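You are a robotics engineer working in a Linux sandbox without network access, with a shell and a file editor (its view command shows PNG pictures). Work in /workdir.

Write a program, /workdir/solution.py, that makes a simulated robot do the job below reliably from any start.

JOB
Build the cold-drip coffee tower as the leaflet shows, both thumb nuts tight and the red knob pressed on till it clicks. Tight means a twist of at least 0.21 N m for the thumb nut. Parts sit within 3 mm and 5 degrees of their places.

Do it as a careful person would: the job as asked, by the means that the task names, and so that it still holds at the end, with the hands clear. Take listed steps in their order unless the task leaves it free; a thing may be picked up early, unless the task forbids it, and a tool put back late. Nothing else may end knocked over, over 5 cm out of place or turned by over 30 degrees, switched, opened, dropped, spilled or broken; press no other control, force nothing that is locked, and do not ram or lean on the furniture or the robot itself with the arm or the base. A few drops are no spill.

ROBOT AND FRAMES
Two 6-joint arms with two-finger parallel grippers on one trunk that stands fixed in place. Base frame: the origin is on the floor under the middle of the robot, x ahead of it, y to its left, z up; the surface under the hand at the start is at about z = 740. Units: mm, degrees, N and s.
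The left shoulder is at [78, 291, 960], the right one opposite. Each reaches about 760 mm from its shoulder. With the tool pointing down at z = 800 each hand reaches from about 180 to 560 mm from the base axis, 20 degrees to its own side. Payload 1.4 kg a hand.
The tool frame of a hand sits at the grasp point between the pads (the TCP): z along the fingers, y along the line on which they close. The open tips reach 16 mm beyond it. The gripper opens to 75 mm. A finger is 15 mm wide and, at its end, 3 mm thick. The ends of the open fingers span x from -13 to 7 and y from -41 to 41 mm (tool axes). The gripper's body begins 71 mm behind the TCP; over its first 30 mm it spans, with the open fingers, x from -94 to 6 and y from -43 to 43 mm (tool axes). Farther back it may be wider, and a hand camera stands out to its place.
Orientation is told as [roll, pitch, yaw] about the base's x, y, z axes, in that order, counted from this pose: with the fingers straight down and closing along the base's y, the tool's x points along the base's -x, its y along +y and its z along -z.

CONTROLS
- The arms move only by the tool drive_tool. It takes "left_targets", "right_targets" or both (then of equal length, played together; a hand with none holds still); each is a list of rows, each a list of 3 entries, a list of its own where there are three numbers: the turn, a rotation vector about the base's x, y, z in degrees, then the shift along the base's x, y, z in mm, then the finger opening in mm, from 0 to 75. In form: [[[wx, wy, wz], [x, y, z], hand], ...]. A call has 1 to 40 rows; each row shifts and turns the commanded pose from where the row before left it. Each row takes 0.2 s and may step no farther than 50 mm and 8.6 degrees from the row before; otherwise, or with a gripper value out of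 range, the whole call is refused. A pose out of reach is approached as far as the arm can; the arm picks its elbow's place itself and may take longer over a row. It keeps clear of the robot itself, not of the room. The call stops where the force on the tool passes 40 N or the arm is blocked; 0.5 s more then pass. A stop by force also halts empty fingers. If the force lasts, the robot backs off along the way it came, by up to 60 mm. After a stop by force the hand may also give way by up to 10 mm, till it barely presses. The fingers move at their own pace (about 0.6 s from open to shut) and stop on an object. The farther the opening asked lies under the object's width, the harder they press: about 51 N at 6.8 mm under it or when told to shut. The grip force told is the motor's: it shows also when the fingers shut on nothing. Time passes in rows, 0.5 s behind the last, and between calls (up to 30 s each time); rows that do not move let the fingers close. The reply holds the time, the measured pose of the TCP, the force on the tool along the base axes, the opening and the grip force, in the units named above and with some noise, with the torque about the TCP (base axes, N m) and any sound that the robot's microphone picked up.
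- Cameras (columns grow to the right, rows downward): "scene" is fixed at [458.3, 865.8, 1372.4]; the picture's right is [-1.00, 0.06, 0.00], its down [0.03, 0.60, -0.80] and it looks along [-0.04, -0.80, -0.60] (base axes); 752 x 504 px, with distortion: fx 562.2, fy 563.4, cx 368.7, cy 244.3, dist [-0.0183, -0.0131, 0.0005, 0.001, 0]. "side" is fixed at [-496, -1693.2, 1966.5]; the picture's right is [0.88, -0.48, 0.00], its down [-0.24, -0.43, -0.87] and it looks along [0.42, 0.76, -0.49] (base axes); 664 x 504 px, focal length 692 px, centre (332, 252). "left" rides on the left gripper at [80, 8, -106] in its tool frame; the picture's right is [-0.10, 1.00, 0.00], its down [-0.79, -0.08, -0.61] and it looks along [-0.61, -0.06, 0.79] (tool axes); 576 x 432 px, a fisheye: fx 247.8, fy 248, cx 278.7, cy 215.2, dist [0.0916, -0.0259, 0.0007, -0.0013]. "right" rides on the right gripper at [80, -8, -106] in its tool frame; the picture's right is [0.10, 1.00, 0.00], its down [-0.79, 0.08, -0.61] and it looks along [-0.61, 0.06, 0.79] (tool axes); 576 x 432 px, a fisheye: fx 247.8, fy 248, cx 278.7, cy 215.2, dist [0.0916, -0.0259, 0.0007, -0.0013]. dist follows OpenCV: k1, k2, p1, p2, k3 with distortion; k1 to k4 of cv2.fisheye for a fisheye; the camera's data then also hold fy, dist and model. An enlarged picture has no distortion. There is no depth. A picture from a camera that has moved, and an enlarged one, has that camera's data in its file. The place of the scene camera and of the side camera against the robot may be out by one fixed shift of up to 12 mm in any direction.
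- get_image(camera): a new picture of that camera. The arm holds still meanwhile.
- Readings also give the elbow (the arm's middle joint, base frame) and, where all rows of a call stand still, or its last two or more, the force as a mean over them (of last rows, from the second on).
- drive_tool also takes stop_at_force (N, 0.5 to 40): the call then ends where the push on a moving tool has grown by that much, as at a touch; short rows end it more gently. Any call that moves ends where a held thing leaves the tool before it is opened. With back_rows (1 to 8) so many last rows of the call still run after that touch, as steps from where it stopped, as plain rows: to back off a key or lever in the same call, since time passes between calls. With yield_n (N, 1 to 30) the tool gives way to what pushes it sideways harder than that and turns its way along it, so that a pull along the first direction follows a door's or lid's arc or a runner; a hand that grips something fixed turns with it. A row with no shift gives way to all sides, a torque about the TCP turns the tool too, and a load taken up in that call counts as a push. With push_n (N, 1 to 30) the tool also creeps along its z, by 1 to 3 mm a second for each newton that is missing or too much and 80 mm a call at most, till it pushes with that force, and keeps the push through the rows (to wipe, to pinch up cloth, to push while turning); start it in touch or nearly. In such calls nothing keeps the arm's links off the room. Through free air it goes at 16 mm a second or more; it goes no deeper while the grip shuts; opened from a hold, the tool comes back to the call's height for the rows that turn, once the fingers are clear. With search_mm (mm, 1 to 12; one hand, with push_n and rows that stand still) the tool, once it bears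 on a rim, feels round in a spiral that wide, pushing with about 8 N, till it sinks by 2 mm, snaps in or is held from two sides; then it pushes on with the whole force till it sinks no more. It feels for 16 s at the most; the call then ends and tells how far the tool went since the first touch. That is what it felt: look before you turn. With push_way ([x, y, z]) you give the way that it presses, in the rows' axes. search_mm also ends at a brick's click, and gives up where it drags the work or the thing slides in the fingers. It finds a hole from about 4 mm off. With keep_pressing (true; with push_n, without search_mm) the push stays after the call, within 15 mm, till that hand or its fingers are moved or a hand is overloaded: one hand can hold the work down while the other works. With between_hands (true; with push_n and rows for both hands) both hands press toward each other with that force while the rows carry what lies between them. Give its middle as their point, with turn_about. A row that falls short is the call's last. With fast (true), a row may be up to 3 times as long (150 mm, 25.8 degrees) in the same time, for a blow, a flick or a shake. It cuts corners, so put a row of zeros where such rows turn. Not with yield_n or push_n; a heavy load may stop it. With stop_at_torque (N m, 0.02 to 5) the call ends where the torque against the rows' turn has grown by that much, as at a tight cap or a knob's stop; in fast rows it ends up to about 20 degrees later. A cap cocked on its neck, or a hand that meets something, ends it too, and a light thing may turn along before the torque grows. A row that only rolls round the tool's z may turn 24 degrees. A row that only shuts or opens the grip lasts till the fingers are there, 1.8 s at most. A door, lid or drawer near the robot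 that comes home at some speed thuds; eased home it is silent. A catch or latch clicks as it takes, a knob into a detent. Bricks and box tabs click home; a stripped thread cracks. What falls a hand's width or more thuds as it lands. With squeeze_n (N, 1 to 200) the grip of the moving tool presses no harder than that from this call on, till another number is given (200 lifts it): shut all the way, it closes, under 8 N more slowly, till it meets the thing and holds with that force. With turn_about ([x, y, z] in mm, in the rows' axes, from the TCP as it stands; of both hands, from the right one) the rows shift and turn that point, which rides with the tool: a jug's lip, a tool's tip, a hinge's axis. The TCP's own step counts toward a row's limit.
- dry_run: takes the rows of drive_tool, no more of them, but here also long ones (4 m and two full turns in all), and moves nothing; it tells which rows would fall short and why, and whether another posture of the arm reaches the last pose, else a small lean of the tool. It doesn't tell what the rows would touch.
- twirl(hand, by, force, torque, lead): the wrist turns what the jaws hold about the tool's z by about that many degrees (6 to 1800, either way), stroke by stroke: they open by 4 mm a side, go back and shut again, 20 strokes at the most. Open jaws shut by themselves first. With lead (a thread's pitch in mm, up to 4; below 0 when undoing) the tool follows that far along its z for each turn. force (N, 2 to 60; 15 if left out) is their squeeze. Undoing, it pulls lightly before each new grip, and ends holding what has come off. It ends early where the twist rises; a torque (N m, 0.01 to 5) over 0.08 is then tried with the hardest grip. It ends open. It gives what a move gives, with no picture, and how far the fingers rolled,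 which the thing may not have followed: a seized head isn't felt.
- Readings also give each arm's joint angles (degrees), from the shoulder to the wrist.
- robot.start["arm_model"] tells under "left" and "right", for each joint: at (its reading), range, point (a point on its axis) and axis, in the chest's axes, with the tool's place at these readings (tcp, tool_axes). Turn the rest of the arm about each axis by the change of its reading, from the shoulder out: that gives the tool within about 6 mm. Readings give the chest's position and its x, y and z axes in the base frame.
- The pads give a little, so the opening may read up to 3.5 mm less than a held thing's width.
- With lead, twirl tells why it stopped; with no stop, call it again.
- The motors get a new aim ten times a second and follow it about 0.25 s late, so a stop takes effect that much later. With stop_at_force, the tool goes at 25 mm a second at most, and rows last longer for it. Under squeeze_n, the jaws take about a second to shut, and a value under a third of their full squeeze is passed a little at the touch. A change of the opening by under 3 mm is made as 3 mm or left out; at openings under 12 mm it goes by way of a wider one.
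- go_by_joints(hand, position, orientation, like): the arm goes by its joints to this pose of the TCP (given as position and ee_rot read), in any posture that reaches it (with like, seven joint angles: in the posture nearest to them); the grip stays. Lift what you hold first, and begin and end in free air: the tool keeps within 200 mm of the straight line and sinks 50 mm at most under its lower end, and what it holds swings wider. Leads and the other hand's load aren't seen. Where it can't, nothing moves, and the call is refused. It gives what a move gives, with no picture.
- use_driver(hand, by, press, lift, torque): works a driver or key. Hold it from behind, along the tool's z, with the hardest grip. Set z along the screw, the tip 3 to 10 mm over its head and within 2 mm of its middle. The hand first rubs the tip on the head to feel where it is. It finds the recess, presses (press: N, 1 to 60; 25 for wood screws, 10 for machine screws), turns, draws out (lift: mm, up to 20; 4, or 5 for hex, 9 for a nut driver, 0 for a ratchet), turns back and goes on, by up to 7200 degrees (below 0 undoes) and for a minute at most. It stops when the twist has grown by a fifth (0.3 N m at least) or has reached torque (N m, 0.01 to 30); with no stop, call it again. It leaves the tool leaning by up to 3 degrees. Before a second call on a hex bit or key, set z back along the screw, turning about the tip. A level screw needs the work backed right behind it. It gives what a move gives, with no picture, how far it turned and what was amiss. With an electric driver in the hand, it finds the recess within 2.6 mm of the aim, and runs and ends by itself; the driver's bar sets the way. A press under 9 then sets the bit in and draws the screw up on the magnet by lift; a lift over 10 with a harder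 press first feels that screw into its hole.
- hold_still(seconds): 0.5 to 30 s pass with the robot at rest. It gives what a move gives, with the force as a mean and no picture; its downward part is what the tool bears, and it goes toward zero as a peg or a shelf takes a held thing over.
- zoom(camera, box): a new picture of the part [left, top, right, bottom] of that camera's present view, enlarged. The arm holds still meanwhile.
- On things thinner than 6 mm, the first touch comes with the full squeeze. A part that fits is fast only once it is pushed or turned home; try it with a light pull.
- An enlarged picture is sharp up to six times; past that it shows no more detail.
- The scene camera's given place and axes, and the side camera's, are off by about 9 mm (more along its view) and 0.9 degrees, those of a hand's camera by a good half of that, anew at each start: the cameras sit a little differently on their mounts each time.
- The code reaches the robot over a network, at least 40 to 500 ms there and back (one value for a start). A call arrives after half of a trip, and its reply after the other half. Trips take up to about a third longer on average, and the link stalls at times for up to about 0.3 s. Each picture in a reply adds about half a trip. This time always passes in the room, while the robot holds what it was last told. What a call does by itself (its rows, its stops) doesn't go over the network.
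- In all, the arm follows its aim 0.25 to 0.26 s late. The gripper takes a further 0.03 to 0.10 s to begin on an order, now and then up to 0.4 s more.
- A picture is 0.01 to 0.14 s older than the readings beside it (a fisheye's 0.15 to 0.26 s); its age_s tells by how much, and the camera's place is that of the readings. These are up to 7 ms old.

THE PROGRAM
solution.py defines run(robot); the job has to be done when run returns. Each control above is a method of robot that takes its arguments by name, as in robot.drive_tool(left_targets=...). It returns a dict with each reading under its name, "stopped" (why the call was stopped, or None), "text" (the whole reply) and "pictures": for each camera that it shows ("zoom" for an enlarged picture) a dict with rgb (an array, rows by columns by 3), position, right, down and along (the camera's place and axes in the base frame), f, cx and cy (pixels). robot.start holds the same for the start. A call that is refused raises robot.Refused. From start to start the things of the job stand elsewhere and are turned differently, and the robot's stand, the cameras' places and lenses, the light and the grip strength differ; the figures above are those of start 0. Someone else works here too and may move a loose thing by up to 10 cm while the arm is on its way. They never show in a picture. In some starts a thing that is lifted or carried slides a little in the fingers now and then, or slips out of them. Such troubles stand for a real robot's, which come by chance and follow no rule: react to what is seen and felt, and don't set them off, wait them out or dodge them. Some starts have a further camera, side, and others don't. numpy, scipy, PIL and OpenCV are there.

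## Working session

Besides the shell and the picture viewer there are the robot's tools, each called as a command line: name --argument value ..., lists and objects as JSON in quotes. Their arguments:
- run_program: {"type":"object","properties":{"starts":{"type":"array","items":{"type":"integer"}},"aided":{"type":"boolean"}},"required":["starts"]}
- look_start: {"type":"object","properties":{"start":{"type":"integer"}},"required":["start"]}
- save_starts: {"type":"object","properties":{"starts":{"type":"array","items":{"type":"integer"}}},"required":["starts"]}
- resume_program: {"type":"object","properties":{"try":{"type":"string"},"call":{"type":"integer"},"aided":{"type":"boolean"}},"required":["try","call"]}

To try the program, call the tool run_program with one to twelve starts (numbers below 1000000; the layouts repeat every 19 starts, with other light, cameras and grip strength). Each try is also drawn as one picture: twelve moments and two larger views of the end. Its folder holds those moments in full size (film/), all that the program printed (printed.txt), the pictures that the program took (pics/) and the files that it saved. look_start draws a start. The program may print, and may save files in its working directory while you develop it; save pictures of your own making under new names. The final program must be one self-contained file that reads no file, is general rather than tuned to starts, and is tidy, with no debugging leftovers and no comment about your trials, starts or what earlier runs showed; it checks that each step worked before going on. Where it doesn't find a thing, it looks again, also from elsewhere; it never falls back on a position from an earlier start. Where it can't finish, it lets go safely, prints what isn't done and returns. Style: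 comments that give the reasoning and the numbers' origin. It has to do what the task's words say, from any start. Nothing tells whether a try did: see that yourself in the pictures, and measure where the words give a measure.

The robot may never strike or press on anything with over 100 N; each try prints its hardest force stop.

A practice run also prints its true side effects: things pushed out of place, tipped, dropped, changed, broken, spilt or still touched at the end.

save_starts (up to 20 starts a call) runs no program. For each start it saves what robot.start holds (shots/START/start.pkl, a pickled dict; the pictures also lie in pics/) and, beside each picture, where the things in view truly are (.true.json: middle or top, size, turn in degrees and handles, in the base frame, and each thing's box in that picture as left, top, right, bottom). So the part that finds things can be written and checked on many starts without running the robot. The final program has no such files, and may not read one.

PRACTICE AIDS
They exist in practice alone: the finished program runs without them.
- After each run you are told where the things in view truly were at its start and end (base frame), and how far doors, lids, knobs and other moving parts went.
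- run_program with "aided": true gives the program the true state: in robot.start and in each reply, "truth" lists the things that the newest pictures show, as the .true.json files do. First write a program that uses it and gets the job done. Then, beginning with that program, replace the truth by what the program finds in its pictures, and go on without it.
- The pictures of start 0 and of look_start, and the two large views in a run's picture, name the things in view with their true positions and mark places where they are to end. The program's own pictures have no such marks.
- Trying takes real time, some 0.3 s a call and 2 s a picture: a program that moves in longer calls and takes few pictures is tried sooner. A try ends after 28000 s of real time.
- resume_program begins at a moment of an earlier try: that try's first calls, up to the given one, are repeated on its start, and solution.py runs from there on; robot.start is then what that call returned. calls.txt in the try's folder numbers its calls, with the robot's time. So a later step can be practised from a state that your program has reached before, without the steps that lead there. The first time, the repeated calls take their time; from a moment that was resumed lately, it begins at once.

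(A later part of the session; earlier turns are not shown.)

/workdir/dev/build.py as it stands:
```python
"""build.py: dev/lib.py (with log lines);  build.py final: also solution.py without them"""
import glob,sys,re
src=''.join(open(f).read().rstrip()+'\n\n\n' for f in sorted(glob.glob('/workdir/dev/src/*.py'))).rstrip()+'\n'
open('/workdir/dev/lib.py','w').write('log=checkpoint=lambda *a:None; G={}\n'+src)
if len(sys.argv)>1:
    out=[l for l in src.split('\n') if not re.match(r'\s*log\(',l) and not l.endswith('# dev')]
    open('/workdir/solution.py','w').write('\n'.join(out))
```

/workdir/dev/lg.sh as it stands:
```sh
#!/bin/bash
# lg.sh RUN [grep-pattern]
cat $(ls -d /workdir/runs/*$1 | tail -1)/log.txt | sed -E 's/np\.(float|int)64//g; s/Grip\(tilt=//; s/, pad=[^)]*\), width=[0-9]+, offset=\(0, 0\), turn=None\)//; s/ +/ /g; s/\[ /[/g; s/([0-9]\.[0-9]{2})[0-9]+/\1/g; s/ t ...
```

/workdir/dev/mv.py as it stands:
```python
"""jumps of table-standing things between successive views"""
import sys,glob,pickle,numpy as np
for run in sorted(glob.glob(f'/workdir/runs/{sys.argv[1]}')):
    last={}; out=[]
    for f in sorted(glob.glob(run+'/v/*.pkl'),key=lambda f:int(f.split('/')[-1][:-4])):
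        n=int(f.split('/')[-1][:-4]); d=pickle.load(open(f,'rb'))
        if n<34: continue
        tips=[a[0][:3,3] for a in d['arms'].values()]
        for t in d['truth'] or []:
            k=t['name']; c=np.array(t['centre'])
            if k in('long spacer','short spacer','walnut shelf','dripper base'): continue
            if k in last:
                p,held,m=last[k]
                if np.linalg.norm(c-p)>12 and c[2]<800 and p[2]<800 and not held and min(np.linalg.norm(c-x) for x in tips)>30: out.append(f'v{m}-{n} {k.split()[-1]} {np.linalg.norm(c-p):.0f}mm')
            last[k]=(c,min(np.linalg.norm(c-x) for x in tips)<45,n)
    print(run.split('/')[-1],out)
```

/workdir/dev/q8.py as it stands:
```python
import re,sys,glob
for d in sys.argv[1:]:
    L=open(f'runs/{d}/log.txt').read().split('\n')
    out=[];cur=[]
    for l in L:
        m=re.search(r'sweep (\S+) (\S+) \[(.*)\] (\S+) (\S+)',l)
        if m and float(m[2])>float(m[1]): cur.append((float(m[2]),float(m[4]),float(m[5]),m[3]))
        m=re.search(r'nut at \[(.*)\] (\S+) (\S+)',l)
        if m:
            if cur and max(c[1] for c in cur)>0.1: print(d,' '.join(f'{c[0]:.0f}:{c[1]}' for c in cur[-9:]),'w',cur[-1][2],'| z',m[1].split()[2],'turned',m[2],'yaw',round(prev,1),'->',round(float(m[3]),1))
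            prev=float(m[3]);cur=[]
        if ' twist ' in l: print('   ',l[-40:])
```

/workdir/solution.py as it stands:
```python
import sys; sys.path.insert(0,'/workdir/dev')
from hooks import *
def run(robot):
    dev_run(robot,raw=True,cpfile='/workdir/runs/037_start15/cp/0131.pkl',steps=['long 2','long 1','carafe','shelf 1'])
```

```bash
cd /workdir && python3 dev/build.py && cp dev/sol_run.py solution.py && cat solution.py && cp -r dev/src dev/src_ctx10; df -h /workdir | tail -1
```

```text
import sys; sys.path.insert(0,'/workdir/dev')
from hooks import *
def run(robot):
    dev_run(robot,raw=True)
/dev/vda        252G   31G   52G  38% /
```

run_program --starts '[3,14,15,27,18,26,30,39,40,47]' --aided true

```text
start 3: the program ran to its end; ended at 2357 s after 1389 calls; force stops 0; side effects: none; picture: runs/039_start3/film.png
truly, at the start (base frame, mm): dripper base middle [457.0, -13.0, 852.0], turned -141.0 degrees; long spacer middle [539.0, 344.0, 800.0], turned -85.0 degrees; short spacer middle [548.0, 244.0, 785.0], turned -85.0 degrees; walnut shelf middle [429.0, 205.0, 746.0], turned -89.0 degrees; long spacer middle [543.0, 294.0, 800.0], turned -85.0 degrees; short spacer middle [553.0, 194.0, 785.0], turned -85.0 degrees; walnut shelf middle [329.0, 180.0, 746.0], turned -78.0 degrees; coffee carafe middle [661.0, -37.0, 777.0], turned 98.0 degrees; filter cup middle [286.0, -162.0, 773.0], turned 16.0 degrees; mesh filter middle [410.0, -328.0, 754.0], turned 124.0 degrees; shower disc middle [446.0, -227.0, 748.0], turned -89.0 degrees; seat collar middle [497.0, -477.0, 748.0], turned 137.0 degrees; water reservoir middle [505.0, -371.0, 779.0], turned -70.0 degrees; valve rod middle [557.0, 144.0, 799.0],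 turned -85.0 degrees; reservoir lid middle [336.0, -427.0, 748.0], turned -134.0 degrees; thumb nut middle [283.0, 19.0, 747.0], turned -13.0 degrees
truly, at the end (base frame, mm): dripper base middle [296.0, 2.0, 852.0], turned -92.0 degrees; long spacer middle [294.0, -60.0, 808.0], turned -145.0 degrees; short spacer middle [298.0, 64.0, 905.0], turned -131.0 degrees; walnut shelf middle [296.0, 3.0, 864.0], turned -92.0 degrees; long spacer middle [298.0, 64.0, 808.0], turned -173.0 degrees; short spacer middle [294.0, -60.0, 905.0], turned -129.0 degrees; walnut shelf middle [295.0, 2.0, 946.0], turned -92.0 degrees; coffee carafe middle [295.0, 2.0, 795.0], turned 128.0 degrees; filter cup middle [295.0, 3.0, 877.0], turned 30.0 degrees; mesh filter middle [295.0, 4.0, 887.0], turned -177.0 degrees; shower disc middle [296.0, 4.0, 911.0], turned -62.0 degrees; seat collar middle [296.0, 3.0, 953.0], turned -164.0 degrees; water reservoir middle [295.0, 4.0, 977.0], turned -11.0 degrees; valve rod middle [296.0, 4.0, 991.0], turned -112.0 degrees; reservoir lid middle [296.0, 4.0, 1017.0], turned -41.0 degrees; thumb nut middle [298.0, 64.0, 959.0], turned 94.0 degrees

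start 14: the program ran to its end; ended at 2717 s after 1403 calls; force stops 0; side effects: none; picture: runs/039_start14/film.png
truly, at the start (base frame, mm): dripper base middle [290.0, 71.0, 852.0], turned -172.0 degrees; long spacer middle [570.0, 347.0, 800.0], turned -107.0 degrees; short spacer middle [541.0, 251.0, 785.0], turned -107.0 degrees; walnut shelf middle [391.0, 236.0, 746.0], turned -85.0 degrees; long spacer middle [555.0, 299.0, 800.0], turned -107.0 degrees; short spacer middle [526.0, 203.0, 785.0], turned -107.0 degrees; walnut shelf middle [286.0, 290.0, 746.0], turned 95.0 degrees; coffee carafe middle [390.0, -118.0, 777.0], turned 20.0 degrees; filter cup middle [451.0, 51.0, 773.0], turned -86.0 degrees; mesh filter middle [530.0, 69.0, 754.0], turned -5.0 degrees; shower disc middle [217.0, -229.0, 748.0], turned 105.0 degrees; seat collar middle [399.0, -206.0, 748.0], turned -23.0 degrees; water reservoir middle [459.0, -376.0, 779.0], turned -27.0 degrees; valve rod middle [511.0, 156.0, 799.0], turned -107.0 degrees; reservoir lid middle [253.0, -64.0, 748.0], turned 53.0 degrees; thumb nut middle [437.0, 361.0, 747.0], turned 4.0 degrees
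truly, at the end (base frame, mm): dripper base middle [307.0, 4.0, 852.0], turned -107.0 degrees; long spacer middle [289.0, -55.0, 808.0], turned 176.0 degrees; short spacer middle [289.0, -55.0, 905.0], turned 173.0 degrees; walnut shelf middle [306.0, 4.0, 864.0], turned -107.0 degrees; long spacer middle [324.0, 64.0, 808.0], turned 155.0 degrees; short spacer middle [324.0, 64.0, 905.0], turned -147.0 degrees; walnut shelf middle [306.0, 4.0, 946.0], turned 73.0 degrees; coffee carafe middle [306.0, 5.0, 795.0], turned -23.0 degrees; filter cup middle [306.0, 4.0, 877.0], turned -157.0 degrees; mesh filter middle [305.0, 3.0, 887.0], turned -49.0 degrees; shower disc middle [305.0, 4.0, 911.0], turned -14.0 degrees; seat collar middle [307.0, 5.0, 953.0], turned -7.0 degrees; water reservoir middle [307.0, 5.0, 977.0], turned 33.0 degrees; valve rod middle [307.0, 6.0, 991.0], turned -132.0 degrees; reservoir lid middle [307.0, 6.0, 1017.0], turned 6.0 degrees; thumb nut middle [324.0, 64.0, 959.0], turned 5.0 degrees

start 15: the program ran to its end; ended at 2161 s after 1228 calls; force stops 0; side effects: none; picture: runs/039_start15/film.png
truly, at the start (base frame, mm): dripper base middle [365.0, 100.0, 852.0], turned -98.0 degrees; long spacer middle [492.0, 425.0, 800.0], turned -90.0 degrees; short spacer middle [492.0, 325.0, 785.0], turned -90.0 degrees; walnut shelf middle [327.0, 282.0, 746.0], turned 148.0 degrees; long spacer middle [492.0, 375.0, 800.0], turned -90.0 degrees; short spacer middle [492.0, 275.0, 785.0], turned -90.0 degrees; walnut shelf middle [647.0, 215.0, 746.0], turned -69.0 degrees; coffee carafe middle [211.0, -25.0, 777.0], turned 166.0 degrees; filter cup middle [306.0, -63.0, 773.0], turned 146.0 degrees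; mesh filter middle [496.0, 133.0, 754.0], turned 102.0 degrees; shower disc middle [367.0, -160.0, 748.0], turned 0.0 degrees; seat collar middle [418.0, -257.0, 748.0], turned -78.0 degrees; water reservoir middle [441.0, -72.0, 779.0], turned -15.0 degrees; valve rod middle [492.0, 225.0, 799.0], turned -90.0 degrees; reservoir lid middle [285.0, -310.0, 748.0], turned 64.0 degrees; thumb nut middle [232.0, 57.0, 747.0], turned 166.0 degrees
truly, at the end (base frame, mm): dripper base middle [286.0, -4.0, 852.0], turned -89.0 degrees; long spacer middle [288.0, -66.0, 808.0], turned -175.0 degrees; short spacer middle [288.0, -66.0, 905.0], turned -154.0 degrees; walnut shelf middle [286.0, -4.0, 864.0], turned 91.0 degrees; long spacer middle [285.0, 58.0, 808.0], turned 163.0 degrees; short spacer middle [285.0, 58.0, 905.0], turned -143.0 degrees; walnut shelf middle [286.0, -3.0, 946.0], turned -89.0 degrees; coffee carafe middle [285.0, -4.0, 795.0], turned 160.0 degrees; filter cup middle [285.0, -3.0, 877.0], turned 127.0 degrees; mesh filter middle [285.0, -4.0, 887.0], turned 54.0 degrees; shower disc middle [285.0, -3.0, 911.0], turned 27.0 degrees; seat collar middle [286.0, -3.0, 953.0], turned -37.0 degrees; water reservoir middle [287.0, -2.0, 977.0], turned 1.0 degrees; valve rod middle [287.0, -2.0, 991.0], turned -117.0 degrees; reservoir lid middle [287.0, -1.0, 1017.0], turned -177.0 degrees; thumb nut middle [288.0, -66.0, 959.0], turned 33.0 degrees

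start 27: the program ran to its end; ended at 2063 s after 1167 calls; force stops 0; side effects: none; picture: runs/039_start27/film.png
truly, at the start (base frame, mm): dripper base middle [307.0, -105.0, 852.0], turned -3.0 degrees; long spacer middle [553.0, 189.0, 800.0], turned -75.0 degrees; short spacer middle [578.0, 93.0, 785.0], turned -75.0 degrees; walnut shelf middle [383.0, 245.0, 746.0], turned 105.0 degrees; long spacer middle [566.0, 141.0, 800.0], turned -75.0 degrees; short spacer middle [591.0, 44.0, 785.0], turned -75.0 degrees; walnut shelf middle [277.0, 180.0, 746.0], turned -81.0 degrees; coffee carafe middle [480.0, -401.0, 777.0], turned -71.0 degrees; filter cup middle [345.0, -239.0, 773.0], turned 84.0 degrees; mesh filter middle [466.0, -8.0, 754.0], turned 154.0 degrees; shower disc middle [456.0, -308.0, 748.0], turned -94.0 degrees; seat collar middle [351.0, -334.0, 748.0], turned -138.0 degrees; water reservoir middle [460.0, -169.0, 779.0], turned -44.0 degrees; valve rod middle [604.0, -4.0, 799.0], turned -75.0 degrees; reservoir lid middle [337.0, 42.0, 748.0], turned -145.0 degrees; thumb nut middle [192.0, 188.0, 747.0], turned -165.0 degrees
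truly, at the end (base frame, mm): dripper base middle [306.0, 1.0, 852.0], turned -92.0 degrees; long spacer middle [304.0, -61.0, 808.0], turned -130.0 degrees; short spacer middle [308.0, 63.0, 905.0], turned -118.0 degrees; walnut shelf middle [306.0, 1.0, 864.0], turned 88.0 degrees; long spacer middle [308.0, 63.0, 808.0], turned -55.0 degrees; short spacer middle [304.0, -61.0, 905.0], turned -108.0 degrees; walnut shelf middle [306.0, 1.0, 946.0], turned -92.0 degrees; coffee carafe middle [306.0, 2.0, 795.0], turned -59.0 degrees; filter cup middle [306.0, 0.0, 877.0], turned 126.0 degrees; mesh filter middle [307.0, 1.0, 887.0], turned 166.0 degrees; shower disc middle [306.0, 0.0, 911.0], turned -38.0 degrees; seat collar middle [305.0, 2.0, 953.0], turned -50.0 degrees; water reservoir middle [305.0, 3.0, 977.0], turned 102.0 degrees; valve rod middle [306.0, 3.0, 991.0], turned -87.0 degrees; reservoir lid middle [306.0, 3.0, 1017.0], turned -132.0 degrees; thumb nut middle [304.0, -61.0, 959.0], turned -72.0 degrees

start 18: the program ran to its end; ended at 2213 s after 1183 calls; force stops 0; side effects: none; picture: runs/039_start18/film.png
truly, at the start (base frame, mm): dripper base middle [398.0, -16.0, 852.0], turned -22.0 degrees; long spacer middle [480.0, 334.0, 800.0], turned -92.0 degrees; short spacer middle [476.0, 234.0, 785.0], turned -92.0 degrees; walnut shelf middle [561.0, 101.0, 746.0], turned 87.0 degrees; long spacer middle [478.0, 284.0, 800.0], turned -92.0 degrees; short spacer middle [474.0, 184.0, 785.0], turned -92.0 degrees; walnut shelf middle [292.0, 181.0, 746.0], turned -123.0 degrees; coffee carafe middle [411.0, -367.0, 777.0], turned -62.0 degrees; filter cup middle [576.0, -47.0, 773.0], turned 67.0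 degrees; mesh filter middle [352.0, -177.0, 754.0], turned 70.0 degrees; shower disc middle [342.0, -269.0, 748.0], turned 31.0 degrees; seat collar middle [242.0, -264.0, 748.0], turned 161.0 degrees; water reservoir middle [355.0, -499.0, 779.0], turned -156.0 degrees; valve rod middle [472.0, 134.0, 799.0], turned -92.0 degrees; reservoir lid middle [246.0, -128.0, 748.0], turned -78.0 degrees; thumb nut middle [402.0, 199.0, 747.0], turned -121.0 degrees
truly, at the end (base frame, mm): dripper base middle [304.0, -2.0, 852.0], turned -93.0 degrees; long spacer middle [300.0, -64.0, 808.0], turned -157.0 degrees; short spacer middle [300.0, -64.0, 905.0], turned -141.0 degrees; walnut shelf middle [304.0, -2.0, 946.0], turned 86.0 degrees; long spacer middle [308.0, 60.0, 808.0], turned 177.0 degrees; short spacer middle [308.0, 60.0, 905.0], turned -120.0 degrees; walnut shelf middle [304.0, -2.0, 864.0], turned -93.0 degrees; coffee carafe middle [304.0, -1.0, 795.0], turned -51.0 degrees; filter cup middle [305.0, -3.0, 877.0], turned 139.0 degrees; mesh filter middle [306.0, -2.0, 887.0], turned 96.0 degrees; shower disc middle [305.0, -2.0, 911.0], turned 42.0 degrees; seat collar middle [304.0, -1.0, 953.0], turned -148.0 degrees; water reservoir middle [305.0, -2.0, 977.0], turned -82.0 degrees; valve rod middle [305.0, -2.0, 991.0], turned -121.0 degrees; reservoir lid middle [305.0, -2.0, 1017.0], turned -60.0 degrees; thumb nut middle [308.0, 60.0, 959.0], turned -96.0 degrees

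start 26: the program ran to its end; ended at 811 s after 397 calls; force stops 0; side effects: none; picture: runs/039_start26/film.png
truly, at the start (base frame, mm): dripper base middle [558.0, 95.0, 852.0], turned -1.0 degrees; long spacer middle [523.0, 399.0, 800.0], turned -96.0 degrees; short spacer middle [514.0, 300.0, 785.0], turned -96.0 degrees; walnut shelf middle [706.0, 289.0, 746.0], turned -103.0 degrees; long spacer middle [519.0, 350.0, 800.0], turned -96.0 degrees; short spacer middle [509.0, 250.0, 785.0], turned -96.0 degrees; walnut shelf middle [414.0, 398.0, 746.0], turned -98.0 degrees; coffee carafe middle [458.0, -199.0, 777.0], turned 45.0 degrees; filter cup middle [517.0, -96.0, 773.0], turned 153.0 degrees; mesh filter middle [514.0, 1.0, 754.0], turned 4.0 degrees; shower disc middle [354.0, 73.0, 748.0], turned 120.0 degrees; seat collar middle [414.0, -325.0, 748.0], turned 96.0 degrees; water reservoir middle [558.0, -192.0, 779.0], turned 4.0 degrees; valve rod middle [504.0, 200.0, 799.0], turned -96.0 degrees; reservoir lid middle [360.0, -210.0, 748.0], turned -32.0 degrees; thumb nut middle [303.0, 330.0, 747.0], turned -19.0 degrees
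truly, at the end (base frame, mm): dripper base middle [298.0, 4.0, 852.0], turned -89.0 degrees; long spacer middle [329.0, -43.0, 808.0], turned -166.0 degrees; short spacer middle [515.0, 300.0, 785.0], turned -96.0 degrees; walnut shelf middle [706.0, 289.0, 746.0], turned -103.0 degrees; long spacer middle [297.0, 65.0, 808.0], turned 163.0 degrees; short spacer middle [510.0, 250.0, 785.0], turned -96.0 degrees; walnut shelf middle [414.0, 398.0, 746.0], turned -98.0 degrees; coffee carafe middle [458.0, -199.0, 777.0], turned 45.0 degrees; filter cup middle [517.0, -96.0, 773.0], turned 153.0 degrees; mesh filter middle [405.0, -114.0, 754.0], turned 4.0 degrees; shower disc middle [342.0, 181.0, 748.0], turned 135.0 degrees; seat collar middle [414.0, -325.0, 748.0], turned 96.0 degrees; water reservoir middle [558.0, -192.0, 779.0], turned 4.0 degrees; valve rod middle [504.0, 201.0, 799.0], turned -96.0 degrees; reservoir lid middle [360.0, -210.0, 748.0], turned -32.0 degrees; thumb nut middle [303.0, 330.0, 747.0], turned -19.0 degrees
Stopped: the long is out of reach. Not done: long 1, carafe, shelf 1, cup, mesh, short 2, short 1, disc, shelf 2, collar, nut 1, nut 2, reservoir, valve, lid, knob.

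start 30: the program ran to its end; ended at 2692 s after 1479 calls; force stops 1, the hardest at 53 N; side effects: none; picture: runs/039_start30/film.png
truly, at the start (base frame, mm): dripper base middle [446.0, 27.0, 852.0], turned 154.0 degrees; long spacer middle [595.0, 324.0, 800.0], turned -78.0 degrees; short spacer middle [615.0, 226.0, 785.0], turned -78.0 degrees; walnut shelf middle [476.0, 241.0, 746.0], turned 108.0 degrees; long spacer middle [605.0, 275.0, 800.0], turned -78.0 degrees; short spacer middle [625.0, 177.0, 785.0], turned -78.0 degrees; walnut shelf middle [274.0, 198.0, 746.0], turned -103.0 degrees; coffee carafe middle [644.0, 31.0, 777.0], turned 110.0 degrees; filter cup middle [549.0, -247.0, 773.0], turned -85.0 degrees; mesh filter middle [268.0, -16.0, 754.0], turned 29.0 degrees; shower disc middle [516.0, -139.0, 748.0], turned -93.0 degrees; seat collar middle [327.0, -305.0, 748.0], turned -101.0 degrees; water reservoir middle [514.0, -333.0, 779.0], turned 157.0 degrees; valve rod middle [635.0, 128.0, 799.0], turned -78.0 degrees; reservoir lid middle [437.0, -232.0, 748.0], turned -101.0 degrees; thumb nut middle [249.0, 345.0, 747.0], turned -43.0 degrees
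truly, at the end (base frame, mm): dripper base middle [304.0, -15.0, 852.0], turned 95.0 degrees; long spacer middle [299.0, 47.0, 808.0], turned -161.0 degrees; short spacer middle [308.0, -77.0, 905.0], turned -134.0 degrees; walnut shelf middle [304.0, -15.0, 864.0], turned 95.0 degrees; long spacer middle [309.0, -77.0, 808.0], turned -137.0 degrees; short spacer middle [299.0, 47.0, 905.0], turned -113.0 degrees; walnut shelf middle [303.0, -15.0, 946.0], turned -86.0 degrees; coffee carafe middle [303.0, -14.0, 795.0], turned 35.0 degrees; filter cup middle [304.0, -15.0, 877.0], turned 21.0 degrees; mesh filter middle [304.0, -15.0, 887.0], turned 15.0 degrees; shower disc middle [305.0, -15.0, 911.0], turned -52.0 degrees; seat collar middle [385.0, 220.0, 748.0], turned 160.0 degrees; water reservoir middle [466.0, 791.0, 769.0], turned -90.0 degrees; valve rod middle [374.0, -25.0, 779.0], turned -56.0 degrees; reservoir lid middle [391.0, -36.0, 766.0], turned -154.0 degrees; thumb nut middle [309.0, -77.0, 959.0], turned -59.0 degrees
Stopped: the hands find no way to pass the knob. Not done: knob.

start 39: the program ran to its end; ended at 1328 s after 1021 calls; force stops 0; side effects: none; picture: runs/039_start39/film.png
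truly, at the start (base frame, mm): dripper base middle [388.0, -67.0, 852.0], turned 94.0 degrees; long spacer middle [688.0, 202.0, 800.0], turned -106.0 degrees; short spacer middle [660.0, 106.0, 785.0], turned -106.0 degrees; walnut shelf middle [485.0, 147.0, 746.0], turned -89.0 degrees; long spacer middle [674.0, 154.0, 800.0], turned -106.0 degrees; short spacer middle [646.0, 58.0, 785.0], turned -106.0 degrees; walnut shelf middle [359.0, 214.0, 746.0], turned -94.0 degrees; coffee carafe middle [522.0, -109.0, 777.0], turned 167.0 degrees; filter cup middle [535.0, -292.0, 773.0], turned -86.0 degrees; mesh filter middle [491.0, -207.0, 754.0], turned 55.0 degrees; shower disc middle [272.0, -356.0, 748.0], turned 27.0 degrees; seat collar middle [391.0, -324.0, 748.0], turned 128.0 degrees; water reservoir middle [502.0, -464.0, 779.0], turned 177.0 degrees; valve rod middle [632.0, 10.0, 799.0], turned -106.0 degrees; reservoir lid middle [390.0, -225.0, 748.0], turned 79.0 degrees; thumb nut middle [288.0, -19.0, 747.0], turned -8.0 degrees
truly, at the end (base frame, mm): dripper base middle [314.0, 5.0, 852.0], turned 95.0 degrees; long spacer middle [319.0, -56.0, 808.0], turned -151.0 degrees; short spacer middle [659.0, 106.0, 785.0], turned -106.0 degrees; walnut shelf middle [446.0, 123.0, 746.0], turned -92.0 degrees; long spacer middle [309.0, 68.0, 808.0], turned 177.0 degrees; short spacer middle [646.0, 58.0, 785.0], turned -106.0 degrees; walnut shelf middle [359.0, 214.0, 746.0], turned -94.0 degrees; coffee carafe middle [313.0, 6.0, 795.0], turned 137.0 degrees; filter cup middle [535.0, -292.0, 773.0], turned -86.0 degrees; mesh filter middle [491.0, -207.0, 754.0], turned 55.0 degrees; shower disc middle [272.0, -356.0, 748.0], turned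 27.0 degrees; seat collar middle [391.0, -324.0, 748.0], turned 128.0 degrees; water reservoir middle [502.0, -464.0, 779.0], turned 177.0 degrees; valve rod middle [632.0, 9.0, 799.0], turned -106.0 degrees; reservoir lid middle [390.0, -225.0, 748.0], turned 79.0 degrees; thumb nut middle [494.0, -12.0, 747.0], turned -51.0 degrees
Stopped: the shelf does not go in. Not done: shelf 1, cup, mesh, short 2, short 1, disc, shelf 2, collar, nut 1, nut 2, reservoir, valve, lid, knob.

start 40: the program ran to its end; ended at 2756 s after 1695 calls; force stops 0; side effects: none; picture: runs/039_start40/film.png
truly, at the start (base frame, mm): dripper base middle [395.0, 35.0, 852.0], turned -51.0 degrees; long spacer middle [497.0, 379.0, 800.0], turned -94.0 degrees; short spacer middle [491.0, 279.0, 785.0], turned -94.0 degrees; walnut shelf middle [402.0, 236.0, 746.0], turned -91.0 degrees; long spacer middle [494.0, 329.0, 800.0], turned -94.0 degrees; short spacer middle [488.0, 229.0, 785.0], turned -94.0 degrees; walnut shelf middle [240.0, 265.0, 746.0], turned 65.0 degrees; coffee carafe middle [560.0, -16.0, 777.0], turned 155.0 degrees; filter cup middle [466.0, -162.0, 773.0], turned -111.0 degrees; mesh filter middle [370.0, -267.0, 754.0], turned 126.0 degrees; shower disc middle [269.0, -316.0, 748.0], turned -86.0 degrees; seat collar middle [453.0, -246.0, 748.0], turned -99.0 degrees; water reservoir middle [424.0, -401.0, 779.0], turned 89.0 degrees; valve rod middle [484.0, 179.0, 799.0], turned -94.0 degrees; reservoir lid middle [278.0, -140.0, 748.0], turned -154.0 degrees; thumb nut middle [566.0, 161.0, 747.0], turned -114.0 degrees
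truly, at the end (base frame, mm): dripper base middle [291.0, -14.0, 852.0], turned -85.0 degrees; long spacer middle [297.0, -75.0, 808.0], turned -170.0 degrees; short spacer middle [285.0, 48.0, 905.0], turned -140.0 degrees; walnut shelf middle [291.0, -13.0, 864.0], turned -85.0 degrees; long spacer middle [285.0, 48.0, 808.0], turned 170.0 degrees; short spacer middle [297.0, -75.0, 905.0], turned -139.0 degrees; walnut shelf middle [291.0, -13.0, 946.0], turned -85.0 degrees; coffee carafe middle [290.0, -14.0, 795.0], turned 169.0 degrees; filter cup middle [290.0, -13.0, 877.0], turned -38.0 degrees; mesh filter middle [290.0, -13.0, 887.0], turned 138.0 degrees; shower disc middle [290.0, -13.0, 911.0], turned 46.0 degrees; seat collar middle [291.0, -14.0, 953.0], turned -59.0 degrees; water reservoir middle [292.0, -14.0, 977.0], turned 151.0 degrees; valve rod middle [293.0, -15.0, 991.0], turned -120.0 degrees; reservoir lid middle [293.0, -15.0, 1017.0], turned 160.0 degrees; thumb nut middle [286.0, 48.0, 959.0], turned -173.0 degrees

start 47: the program ran to its end; ended at 2070 s after 1174 calls; force stops 0; side effects: none; picture: runs/039_start47/film.png
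truly, at the start (base frame, mm): dripper base middle [447.0, -75.0, 852.0], turned -91.0 degrees; long spacer middle [528.0, 277.0, 800.0], turned -87.0 degrees; short spacer middle [534.0, 177.0, 785.0], turned -87.0 degrees; walnut shelf middle [437.0, 162.0, 746.0], turned -92.0 degrees; long spacer middle [531.0, 227.0, 800.0], turned -87.0 degrees; short spacer middle [537.0, 127.0, 785.0], turned -87.0 degrees; walnut shelf middle [269.0, -86.0, 746.0], turned -98.0 degrees; coffee carafe middle [572.0, -33.0, 777.0], turned -139.0 degrees; filter cup middle [507.0, -256.0, 773.0], turned 114.0 degrees; mesh filter middle [347.0, -414.0, 754.0], turned -16.0 degrees; shower disc middle [447.0, -370.0, 748.0], turned -87.0 degrees; seat collar middle [413.0, -506.0, 748.0], turned 99.0 degrees; water reservoir middle [541.0, -444.0, 779.0], turned 164.0 degrees; valve rod middle [540.0, 77.0, 799.0], turned -87.0 degrees; reservoir lid middle [365.0, -221.0, 748.0], turned -119.0 degrees; thumb nut middle [667.0, -57.0, 747.0], turned -91.0 degrees
truly, at the end (base frame, mm): dripper base middle [292.0, -4.0, 852.0], turned -89.0 degrees; long spacer middle [292.0, -66.0, 808.0], turned -149.0 degrees; short spacer middle [291.0, 58.0, 905.0], turned -118.0 degrees; walnut shelf middle [292.0, -4.0, 864.0], turned -90.0 degrees; long spacer middle [292.0, 58.0, 808.0], turned -74.0 degrees; short spacer middle [292.0, -66.0, 905.0], turned -133.0 degrees; walnut shelf middle [292.0, -4.0, 946.0], turned -90.0 degrees; coffee carafe middle [292.0, -3.0, 795.0], turned -173.0 degrees; filter cup middle [292.0, -3.0, 877.0], turned -159.0 degrees; mesh filter middle [293.0, -3.0, 887.0], turned 69.0 degrees; shower disc middle [292.0, -3.0, 911.0], turned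 -16.0 degrees; seat collar middle [292.0, -3.0, 953.0], turned -175.0 degrees; water reservoir middle [293.0, -3.0, 977.0], turned -137.0 degrees; valve rod middle [293.0, -3.0, 991.0], turned -98.0 degrees; reservoir lid middle [293.0, -2.0, 1017.0], turned -89.0 degrees; thumb nut middle [293.0, -66.0, 959.0], turned 112.0 degrees
```

```bash
cd /workdir; for s in 3 14 15 27 18 26 30 39 40 47; do echo "== $s"; W=150 dev/lg.sh 039_start$s 'TROUBLE|SLIP|no observer' | cut -c1-150; done; python3 dev/mv.py '039_start*'
```

```text
== 3
[291 r574] TROUBLE shelf 1 the shelf is not where it was truth [([429.0, 205.0, 746.0], -89.0, 0), ([301.0, 248.0, 746.0], -78.0, 0)] base [([294.0, 2
[406 r763] TROUBLE fitting the shelf sticks on its way down
[407 r769] TROUBLE shelf 1 the shelf sticks on its way down truth [([293.0, 1.0, 988.0], -90.0, 0), ([301.0, 248.0, 746.0], -78.0, 0)] base [([293.0, 
== 14
[86 r325] TROUBLE long 2 the base is not at its site truth [([570.0, 347.0, 800.0], -107.0, 0), ([555.0, 299.0, 800.0], -107.0, 0)] base [([300.0, 4.0
[121 r372] SLIP long 2 [560.74 303.11 796.34] 0.0 truth [([570.0, 347.0, 800.0], -107.0, 0), ([556.0, 299.0, 800.0], -113.0, 0)] base [([295.0, 1.0, 8
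[121 r372] TROUBLE long 2 the long slipped out of the fingers truth [([570.0, 347.0, 800.0], -107.0, 0), ([556.0, 299.0, 800.0], -113.0, 0)] base [([2
[512 r1086] TROUBLE fitting the short has slid in the fingers
[513 r1088] TROUBLE short 2 the short has slid in the fingers truth [([541.0, 251.0, 785.0], -107.0, 0), ([296.0, 67.0, 1020.0], -139.0, 1)] base [([2
[540 r1133] TROUBLE fitting the short has slid in the fingers
[541 r1136] TROUBLE short 2 the short has slid in the fingers truth [([296.0, 66.0, 1017.0], -155.0, 0), ([423.0, 116.0, 775.0], -123.0, 0)] base [([2
[600 r1255] TROUBLE fitting the short has slid in the fingers
[601 r1257] TROUBLE short 1 the short has slid in the fingers truth [([293.0, -51.0, 994.0], -171.0, 3), ([298.0, 63.0, 905.0], -134.0, 0)] base [([29
[1349 r3186] SLIP knob [344.39 -93.88 1048.39] 0.0 truth [] base [([307.0, 4.0, 852.0], -107.0, 0)]
[1349 r3186] TROUBLE knob the knob slipped out of the fingers truth [] base [([307.0, 4.0, 852.0], -107.0, 0)]
== 15
== 27
[774 r1776] TROUBLE fitting the nut has slid in the fingers
[775 r1778] TROUBLE nut 2 the nut has slid in the fingers truth [([303.0, -57.0, 995.0], -30.0, 0)] base [([304.0, 2.0, 852.0], -92.0, 0)]
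[970 r2335] SLIP reservoir [457.01 -167.85 782.91] 1.9 truth [([455.0, -169.0, 779.0], 56.0, 0)] base [([306.0, 1.0, 852.0], -92.0, 0)]
[970 r2335] TROUBLE reservoir the reservoir slipped out of the fingers truth [([455.0, -169.0, 779.0], 56.0, 0)] base [([306.0, 1.0, 852.0], -92.0, 0)
[1079 r2516] SLIP lid [445.88 65.58 943.79] 15.0 truth [([471.0, 55.0, 748.0], -116.0, 0)] base [([306.0, 1.0, 852.0], -92.0, 0)]
[1079 r2516] TROUBLE lid the lid slipped out of the fingers truth [([471.0, 55.0, 748.0], -116.0, 0)] base [([306.0, 1.0, 852.0], -92.0, 0)]
== 18
[65 r219] TROUBLE long 2 the base is not at its site truth [([480.0, 334.0, 800.0], -92.0, 0), ([478.0, 284.0, 800.0], -92.0, 0)] base [([306.0, -11.0
[486 r982] SLIP shelf 2 [550.42 109.61 767.87] 6.8 truth [([561.0, 102.0, 746.0], 86.0, 0), ([300.0, -4.0, 864.0], -89.0, 0)] base [([300.0, -4.0, 852
[486 r982] TROUBLE shelf 2 the shelf slipped out of the fingers truth [([561.0, 102.0, 746.0], 86.0, 0), ([300.0, -4.0, 864.0], -89.0, 0)] base [([300
[543 r1095] TROUBLE collar the collar is not where it was truth [([337.0, -232.0, 748.0], 168.0, 0)] base [([300.0, -4.0, 852.0], -89.0, 0)]
[1079 r2514] SLIP lid [452.4 -13.62 905.1 ] 17.4 truth [([468.0, -5.0, 748.0], -59.0, 0)] base [([304.0, -2.0, 852.0], -93.0, 0)]
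[1079 r2514] TROUBLE lid the lid slipped out of the fingers truth [([468.0, -5.0, 748.0], -59.0, 0)] base [([304.0, -2.0, 852.0], -93.0, 0)]
== 26
[151 r251] TROUBLE long 2 the base is not at its site truth [([523.0, 399.0, 800.0], -96.0, 0), ([519.0, 350.0, 800.0], -96.0, 0)] base [([315.0, 0.0,
[251 r394] SLIP long 1 [311.4 -55.39 982.85] 0.0 truth [([328.0, -41.0, 808.0], -166.0, 3), ([297.0, 65.0, 808.0], 163.0, 0)] base [([298.0, 4.0, 852.
[251 r394] TROUBLE long 1 the long slipped out of the fingers truth [([328.0, -41.0, 808.0], -166.0, 3), ([297.0, 65.0, 808.0], 163.0, 0)] base [([298
[396 r710] TROUBLE long 1 the long is out of reach truth [([329.0, -43.0, 808.0], -166.0, 0), ([297.0, 65.0, 808.0], 163.0, 0)] base [([298.0, 4.0, 85
[396 r710] TROUBLE long 1 the long is out of reach truth [([329.0, -43.0, 808.0], -166.0, 0), ([297.0, 65.0, 808.0], 163.0, 0)] base [([298.0, 4.0, 85
[396 r711] TROUBLE long 1 the long is out of reach truth [([329.0, -43.0, 808.0], -166.0, 0), ([297.0, 65.0, 808.0], 163.0, 0)] base [([298.0, 4.0, 85
[396 r711] TROUBLE long 1 the long is out of reach truth [([329.0, -43.0, 808.0], -166.0, 0), ([297.0, 65.0, 808.0], 163.0, 0)] base [([298.0, 4.0, 85
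== 30
[432 r948] TROUBLE fitting the short has slid in the fingers
[433 r950] TROUBLE short 2 the short has slid in the fingers truth [([295.0, 53.0, 1018.0], -114.0, 1), ([625.0, 177.0, 785.0], -78.0, 0)] base [([303
[1205 r2731] TROUBLE fitting the knob does not sit in its place
[1214 r2737] TROUBLE fitting the fingers did not get round the knob
[1250 r2835] TROUBLE fitting the knob does not click
[1251 r2840] TROUBLE knob the knob does not click truth [] base [([303.0, -15.0, 852.0], 95.0, 0)]
[1263 r2864] TROUBLE knob the knob does not stand where it was put truth [] base [([304.0, -15.0, 852.0], 95.0, 0)]
[1411 r3126] TROUBLE knob the knob is not to be found truth [] base [([304.0, -15.0, 852.0], 95.0, 0)]
[1463 r3198] TROUBLE knob the knob is not as it should be in the fingers truth [] base [([304.0, -15.0, 852.0], 95.0, 0)]
[1463 r3199] TROUBLE knob the hands find no way to pass the knob truth [] base [([304.0, -15.0, 852.0], 95.0, 0)]
[1465 r3204] TROUBLE knob the knob is not as it should be in the fingers truth [] base [([304.0, -15.0, 852.0], 95.0, 0)]
[1465 r3205] TROUBLE knob the hands find no way to pass the knob truth [] base [([304.0, -15.0, 852.0], 95.0, 0)]
[1465 r3205] TROUBLE knob the hands find no way to pass the knob truth [] base [([304.0, -15.0, 852.0], 95.0, 0)]
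[1473 r3221] TROUBLE knob the knob is not where it was truth [] base [([304.0, -15.0, 852.0], 95.0, 0)]
[1473 r3221] TROUBLE knob the hands find no way to pass the knob truth [] base [([304.0, -15.0, 852.0], 95.0, 0)]
== 39
[469 r776] TROUBLE fitting the shelf does not go in
[470 r778] TROUBLE shelf 1 the shelf does not go in truth [([307.0, 6.0, 990.0], -86.0, 5), ([359.0, 214.0, 746.0], -94.0, 0)] base [([315.0, 6.0, 852
[633 r1032] TROUBLE fitting the shelf does not go in
[634 r1034] TROUBLE shelf 1 the shelf does not go in truth [([307.0, 5.0, 991.0], -85.0, 1), ([359.0, 214.0, 746.0], -94.0, 0)] base [([315.0, 6.0, 85
[838 r1337] TROUBLE fitting the shelf does not go in
[839 r1339] TROUBLE shelf 1 the shelf does not go in truth [([305.0, 7.0, 990.0], -86.0, 2), ([359.0, 214.0, 746.0], -94.0, 0)] base [([315.0, 6.0, 85
[1017 r1604] TROUBLE fitting the shelf does not go in
[1018 r1606] TROUBLE shelf 1 the shelf does not go in truth [([306.0, 7.0, 991.0], -86.0, 1), ([359.0, 214.0, 746.0], -94.0, 0)] base [([314.0, 5.0, 8
[1019 r1610] SLIP shelf 1 [441.48 117.27 810.6 ] 15.2 truth [([446.0, 123.0, 746.0], -92.0, 0), ([359.0, 214.0, 746.0], -94.0, 0)] base [([314.0, 5.0,
== 40
[271 r448] TROUBLE carafe the carafe is not where it was truth [([592.0, 66.0, 777.0], 156.0, 0)] base [([296.0, -12.0, 852.0], -84.0, 0)]
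[399 r683] TROUBLE fitting the shelf sticks on its way down
[400 r688] TROUBLE shelf 1 the shelf sticks on its way down truth [([296.0, -12.0, 990.0], -84.0, 0), ([240.0, 265.0, 746.0], 65.0, 0)] base [([296.0,
[600 r1025] TROUBLE fitting the shelf does not go in
== 47
039_start14 []
039_start15 []
039_start18 ['v171-172 collar 100mm']
039_start26 []
039_start27 []
039_start3 []
039_start30 ['v365-366 reservoir 192mm']
039_start39 []
039_start40 ['v104-105 carafe 88mm']
039_start47 []
```

```bash
cd /workdir && python3 dev/q11.py 039_start{3,14,15,27,18,26,30,39,40,47}; python3 dev/q8.py 039_start{3,14,15,27,18,30,40,47}
```

```text
long 2     t3:[0.3 0.6 0.4]12 14:[0.6 0.2 -0.3]2 15:[1.1 0.9 -0.4]2 27:[0.5 -1.8 -0.7]2 18:[0.6 0.4 0.1]2 26:[1.5 1.7 0.5]8 30:[-0.9 0.3 0.6]2 39:[1.6 1.4 0. ]10 40:[0.7 0.4 0.2]37 47:[0.3 -0.  0.2]2
long 1     t3:[0.5 0.7 0.5]8 14:[0.2 0.9 3.8]2 15:[1.2 -0.2 0.3]8 27:[0.8 -1.1 3. ]2 18:[1.5 0.3 0.1]6 30:[0.9 0.1 0.2]15 39:[0.8 0.6 0.5]19 40:[-0.2 0.4 0.7]12 47:[0.4 -0.9 1.3]2
carafe     t3:[-0.4 2.1 0. ]2 14:[1.4 -0.3 -0.3]1 15:[0.5 -0.3 -0.6]3 27:[1.6 -0. -0.3]1 18:[1.1 0.2 -0. ]1 30:[1.1 0.5 0.1]1 47:[1.1 0.3 0. ]1
shelf 1    t3:[1.2 0.7 0.8 0.4]10 14:[1.1 0.5 0.6 -0.7]10 15:[0.2 0.6 0.7 0.1]4 27:[0.7 -0.4 0.1 0.2]2 18:[0.1 1.1 0.1 1.1]2 30:[-0.3 0.4 0.  0.3]2 39:[1. 0.8 1.3 0.1]29 40:[0.9 0.8 0.7 0.1]32 47:[-0.2 0.2 0.4 0.1]6
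cup        t3:[-0.3 -1.  1. ]2 14:[-0.8 0.1 0.7]2 15:[0.3 0.4 0.3]2 27:[-0.2 -0.9 0.6]2 18:[-0.4 0.6 0.9]2 30:[0.1 0.7 0.5]2 40:[-0.4 -0.1 0.4]2 47:[-0.6 0.7 0.3]2
mesh       t3:[0.5 -0.6 0.2]2 14:[-0.5 0.3 -0.1]2 15:[0.2 1.1 -3.1]2 27:[-0.1 -0.5 0.4]2 18:[0.6 -0.4 -3.6]2 30:[0.6 0.3 -0.4]2 40:[1.3 -0.6 0.3]2 47:[1.2 -1.4 0. ]2
short 2    t3:[0.8 -0.1 0.7]2 14:[0.1 -0.1 0.2]2 15:[-0.4 1.7 1.1]2 27:[-0.4 -0.2 0.5]2 18:[-1.4 0.5 1.4]2 30:[0.9 1.8 1. ]4 40:[0.6 1.1 0.9]2 47:[0.7 0.6 -0.3]2
short 1    t3:[0.2 0.2 1.7]3 14:[-0.2 -3.1 1.7]16 15:[-0. -0.1 0.7]2 27:[0.4 -0.3 0.4]2 18:[1.3 0.3 1.2]2 30:[0.2 -0.7 1.3]10 40:[-0.2 0.3 0.7]18 47:[0.1 0.2 1.4]6
disc       t3:[0.4 0.2 0.4]2 14:[1.4 0.6 0.1]2 15:[0.9 0.3 0.5]1 27:[1.1 -0.5 0.4]2 18:[0.2 0.1 0.1]2 30:[0.5 0.4 0.8]1 40:[1. 0.1 0.8]1 47:[-0.9 -0.3 0.9]2
shelf 2    t3:[0.5 0.5 -0.2 -0.1]2 14:[0.1 0.1 1. -0.5]8 15:[1.6 -1.1 0.7 0.2]2 27:[0.7 -0.4 0.2 0.6]8 18:[0.7 0.1 0.9 -0. ]2 30:[0.2 0.6 1. 0.1]2 40:[0.9 0.1 0.6 0.4]27 47:[0.1 0.  0.2 -0.8]8
collar     t3:[-0.4 -0.1 0.3]2 14:[0.2 0.2 0. ]2 15:[0.3 -0.3 0.4]8 27:[0.3 -0.9 0.5]7 18:[0.9 0. 0.4]2 30:[0.4 0.2 -0.1]2 40:[0.9 -0.9 0.7]2 47:[-0.8 -0.4 -0. ]2
nut 1      t3:[0.3 -0.4 0.1]2 14:[1.3 -0.5 0.3]2 18:[-0.6 0.  0.2]2 40:[1.9 -1.3 0.3]2
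nut 2      15:[0.2 -0.7 0.9]4 27:[0.5 -0.6 0.2]3 30:[1.1 -0.4 -0.1]4 47:[-0.7 -0.6 1.1]5
reservoir  t3:[0.3 -0.4 0.7]2 14:[-0.8 0.4 0.4]2 15:[0.5 -0.5 0.9]2 27:[0.6 0. 0.5]6 18:[0.1 -0.5 0.7]2 30:[-0.3 0.  0.5]2 40:[0.8 -0.8 0.5]2 47:[-0.7 -0.5 0.9]2
valve      t3:[0.4 -0.9 -1. ]2 14:[1.5 -0.9 -0.4]5 15:[0.3 -0.6 0.9]2 27:[0.7 -2.4 0.5]2 18:[-0.3 -0.3 0.4]2 30:[0.3 -2.3 0.9]6 40:[1. -1.1 -0.5]2 47:[-0.6 -0.9 0.7]2
lid        t3:[0.6 -0.9 0.5]2 14:[1.4 -0.6 0.5]2 15:[0.4 -0.8 0.4]2 27:[1.9 -0.7 0.1]2 18:[-0.8 1.  0.8]7 30:[0.1 -0.8 0.1]2 40:[1.1 -1.6 0.5]2 47:[-0.3 -0.2 0.7]2
knob       
039_start3 20:0.08 40:0.06 60:0.05 80:0.09 100:0.18 w 26.5 | z 212.04 turned 2200 yaw 88.6 -> 88.2
039_start3 4:0.15 8:0.2 12:0.23 16:0.25 20:0.29 24:0.35 w 26.2 | z 212.03 turned 2224 yaw 88.2 -> 88.0
    twist [0.2  0.24 0.3 ] 212.0338362863435
039_start3 20:0.06 40:0.06 60:0.03 80:0.08 100:0.17 w 26.2 | z 212.01 turned 2200 yaw 88.2 -> 88.2
039_start3 4:0.15 8:0.18 12:0.22 16:0.21 20:0.24 24:0.29 28:0.34 w 26.2 | z 212.03 turned 2228 yaw 88.2 -> 88.1
    wist [0.19 0.24 0.29] 212.03143665945626
039_start14 20:0.05 40:0.04 60:0.05 80:0.08 100:0.17 w 26.9 | z 212.26 turned 2200 yaw 78.9 -> 77.4
039_start14 4:0.1 8:0.16 12:0.15 16:0.21 20:0.25 24:0.31 28:0.39 w 26.6 | z 212.26 turned 2228 yaw 77.4 -> 76.8
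    wist [0.2  0.26 0.34] 212.26434287501633
039_start14 20:0.03 40:0.08 60:0.05 80:0.12 100:0.18 w 26.2 | z 212.57 turned 2200 yaw 74.8 -> 74.2
039_start14 4:0.16 8:0.17 12:0.16 16:0.21 20:0.23 24:0.32 w 26.2 | z 212.46 turned 2224 yaw 74.2 -> 74.1
    wist [0.17 0.19 0.28] 212.46348121940608
039_start14 4:0.27 8:0.41 w 26.6 | z 212.35 turned 2232 yaw 74.1 -> 73.6
    wist [0.23 0.28 0.37] 212.34624449183104
039_start15 20:0.05 40:0.01 60:0.04 80:0.05 100:0.13 120:0.32 w 26.3 | z 211.83 turned 2220 yaw 93.4 -> 93.3
039_start15 4:0.12 8:0.32 12:0.32 w 26.6 | z 211.85 turned 2232 yaw 93.3 -> 91.9
    wist [0.   0.27 0.27] 211.85256402456488
039_start15 20:0.04 40:0.01 60:0.04 80:0.02 100:0.06 120:0.07 140:0.09 150:0.12 w 27.0 | z 212.12 turned 2250 yaw 91.2 -> 91.1
039_start15 20:0.32 w 26.6 | z 212.15 turned 2270 yaw 91.1 -> 91.2
039_start15 4:0.29 8:0.35 w 26.3 | z 211.61 turned 2278 yaw 91.2 -> 91.1
    twist [0.   0.25 0.31] 211.6146664613666
039_start27 20:0.11 40:0.03 60:0.03 80:0.02 100:0.07 120:0.01 w 26.2 | z 212.26 turned 2070 yaw 88.4 -> 88.4
039_start27 20:0.06 40:0.04 60:0.04 80:0.07 100:0.08 120:0.09 140:0.14 150:0.26 w 26.2 | z 211.91 turned 2220 yaw 88.4 -> 88.4
039_start27 4:0.15 8:0.36 12:0.33 w 26.6 | z 211.86 turned 2232 yaw 88.4 -> 88.1
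    wist [0.11 0.29 0.32] 211.85825458907993
039_start27 20:0.07 40:0.07 60:0.08 80:0.19 w 26.6 | z 211.96 turned 2180 yaw 88.1 -> 88.0
039_start27 4:0.11 8:0.15 12:0.11 16:0.15 20:0.17 24:0.27 28:0.31 32:0.31 w 26.6 | z 211.92 turned 2212 yaw 88.0 -> 88.0
    wist [0.22 0.26 0.26] 211.91770350748652
039_start18 20:0.04 40:0.06 60:0.06 80:0.2 w 26.4 | z 211.99 turned 2180 yaw 88.5 -> 87.4
039_start18 4:0.14 8:0.2 12:0.28 16:0.28 20:0.3 24:0.37 w 26.8 | z 212.01 turned 2204 yaw 87.4 -> 86.7
    twist [0.24 0.26 0.33] 212.0141573596769
039_start18 20:0.1 40:0.03 60:0.09 80:0.11 100:0.23 w 26.2 | z 211.97 turned 2200 yaw 86.9 -> 86.9
039_start18 4:0.2 8:0.21 12:0.25 16:0.35 20:0.35 w 26.2 | z 212. turned 2220 yaw 86.9 -> 86.9
    ] twist [0.2 0.3 0.3] 211.99782917845786
039_start30 20:0.06 40:0.01 60:0.07 80:0.15 w 26.5 | z 212.08 turned 2180 yaw 95.5 -> 95.1
039_start30 4:0.08 8:0.13 12:0.15 16:0.16 20:0.18 24:0.21 28:0.26 32:0.31 36:0.36 w 26.9 | z 212.03 turned 2216 yaw 95.1 -> 95.0
    twist [0.21 0.26 0.31] 212.0329609453372
039_start30 20:0.03 40:0.03 60:0.02 80:0.1 100:0.19 w 26.2 | z 212.31 turned 2200 yaw 95.5 -> 95.6
039_start30 4:0.13 8:0.14 12:0.21 16:0.25 20:0.25 24:0.29 28:0.39 w 26.4 | z 212.17 turned 2228 yaw 95.6 -> 95.4
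    twist [0.2  0.24 0.34] 212.1717093129395
039_start40 20:0.13 40:0.34 w 26.2 | z 212.45 turned 2290 yaw 96.7 -> 96.8
039_start40 4:0.28 8:0.33 12:0.29 w 26.2 | z 212.6 turned 2302 yaw 96.8 -> 95.6
    wist [0.23 0.24 0.28] 212.59638306553603
039_start40 20:0.04 40:0.07 60:0.13 80:0.32 w 26.2 | z 212.32 turned 2180 yaw 95.2 -> 95.2
039_start40 4:0.31 8:0.31 w 26.8 | z 212.29 turned 2188 yaw 95.2 -> 95.1
    wist [0.   0.27 0.27] 212.29458745975825
039_start47 20:0.06 40:0.02 60:0.05 80:0.06 100:0.07 120:0.04 140:0.07 150:0.11 w 26.7 | z 212.76 turned 1950 yaw 91.8 -> 91.7
039_start47 20:0.03 40:0.09 60:0.08 80:0.1 100:0.13 120:0.36 w 26.2 | z 211.99 turned 2220 yaw 91.7 -> 91.7
039_start47 4:0.28 8:0.33 12:0.37 w 26.2 | z 212.01 turned 2232 yaw 91.7 -> 91.1
    twist [0.22 0.27 0.31] 212.0078890157644
039_start47 20:0.02 40:0.03 60:0.03 80:0.04 100:0.12 120:0.25 w 26.2 | z 211.9 turned 2220 yaw 91.0 -> 90.9
039_start47 4:0.19 8:0.24 12:0.31 16:0.4 w 26.5 | z 211.87 turned 2236 yaw 90.9 -> 90.5
    wist [0.21 0.28 0.37] 211.87330343955853
```

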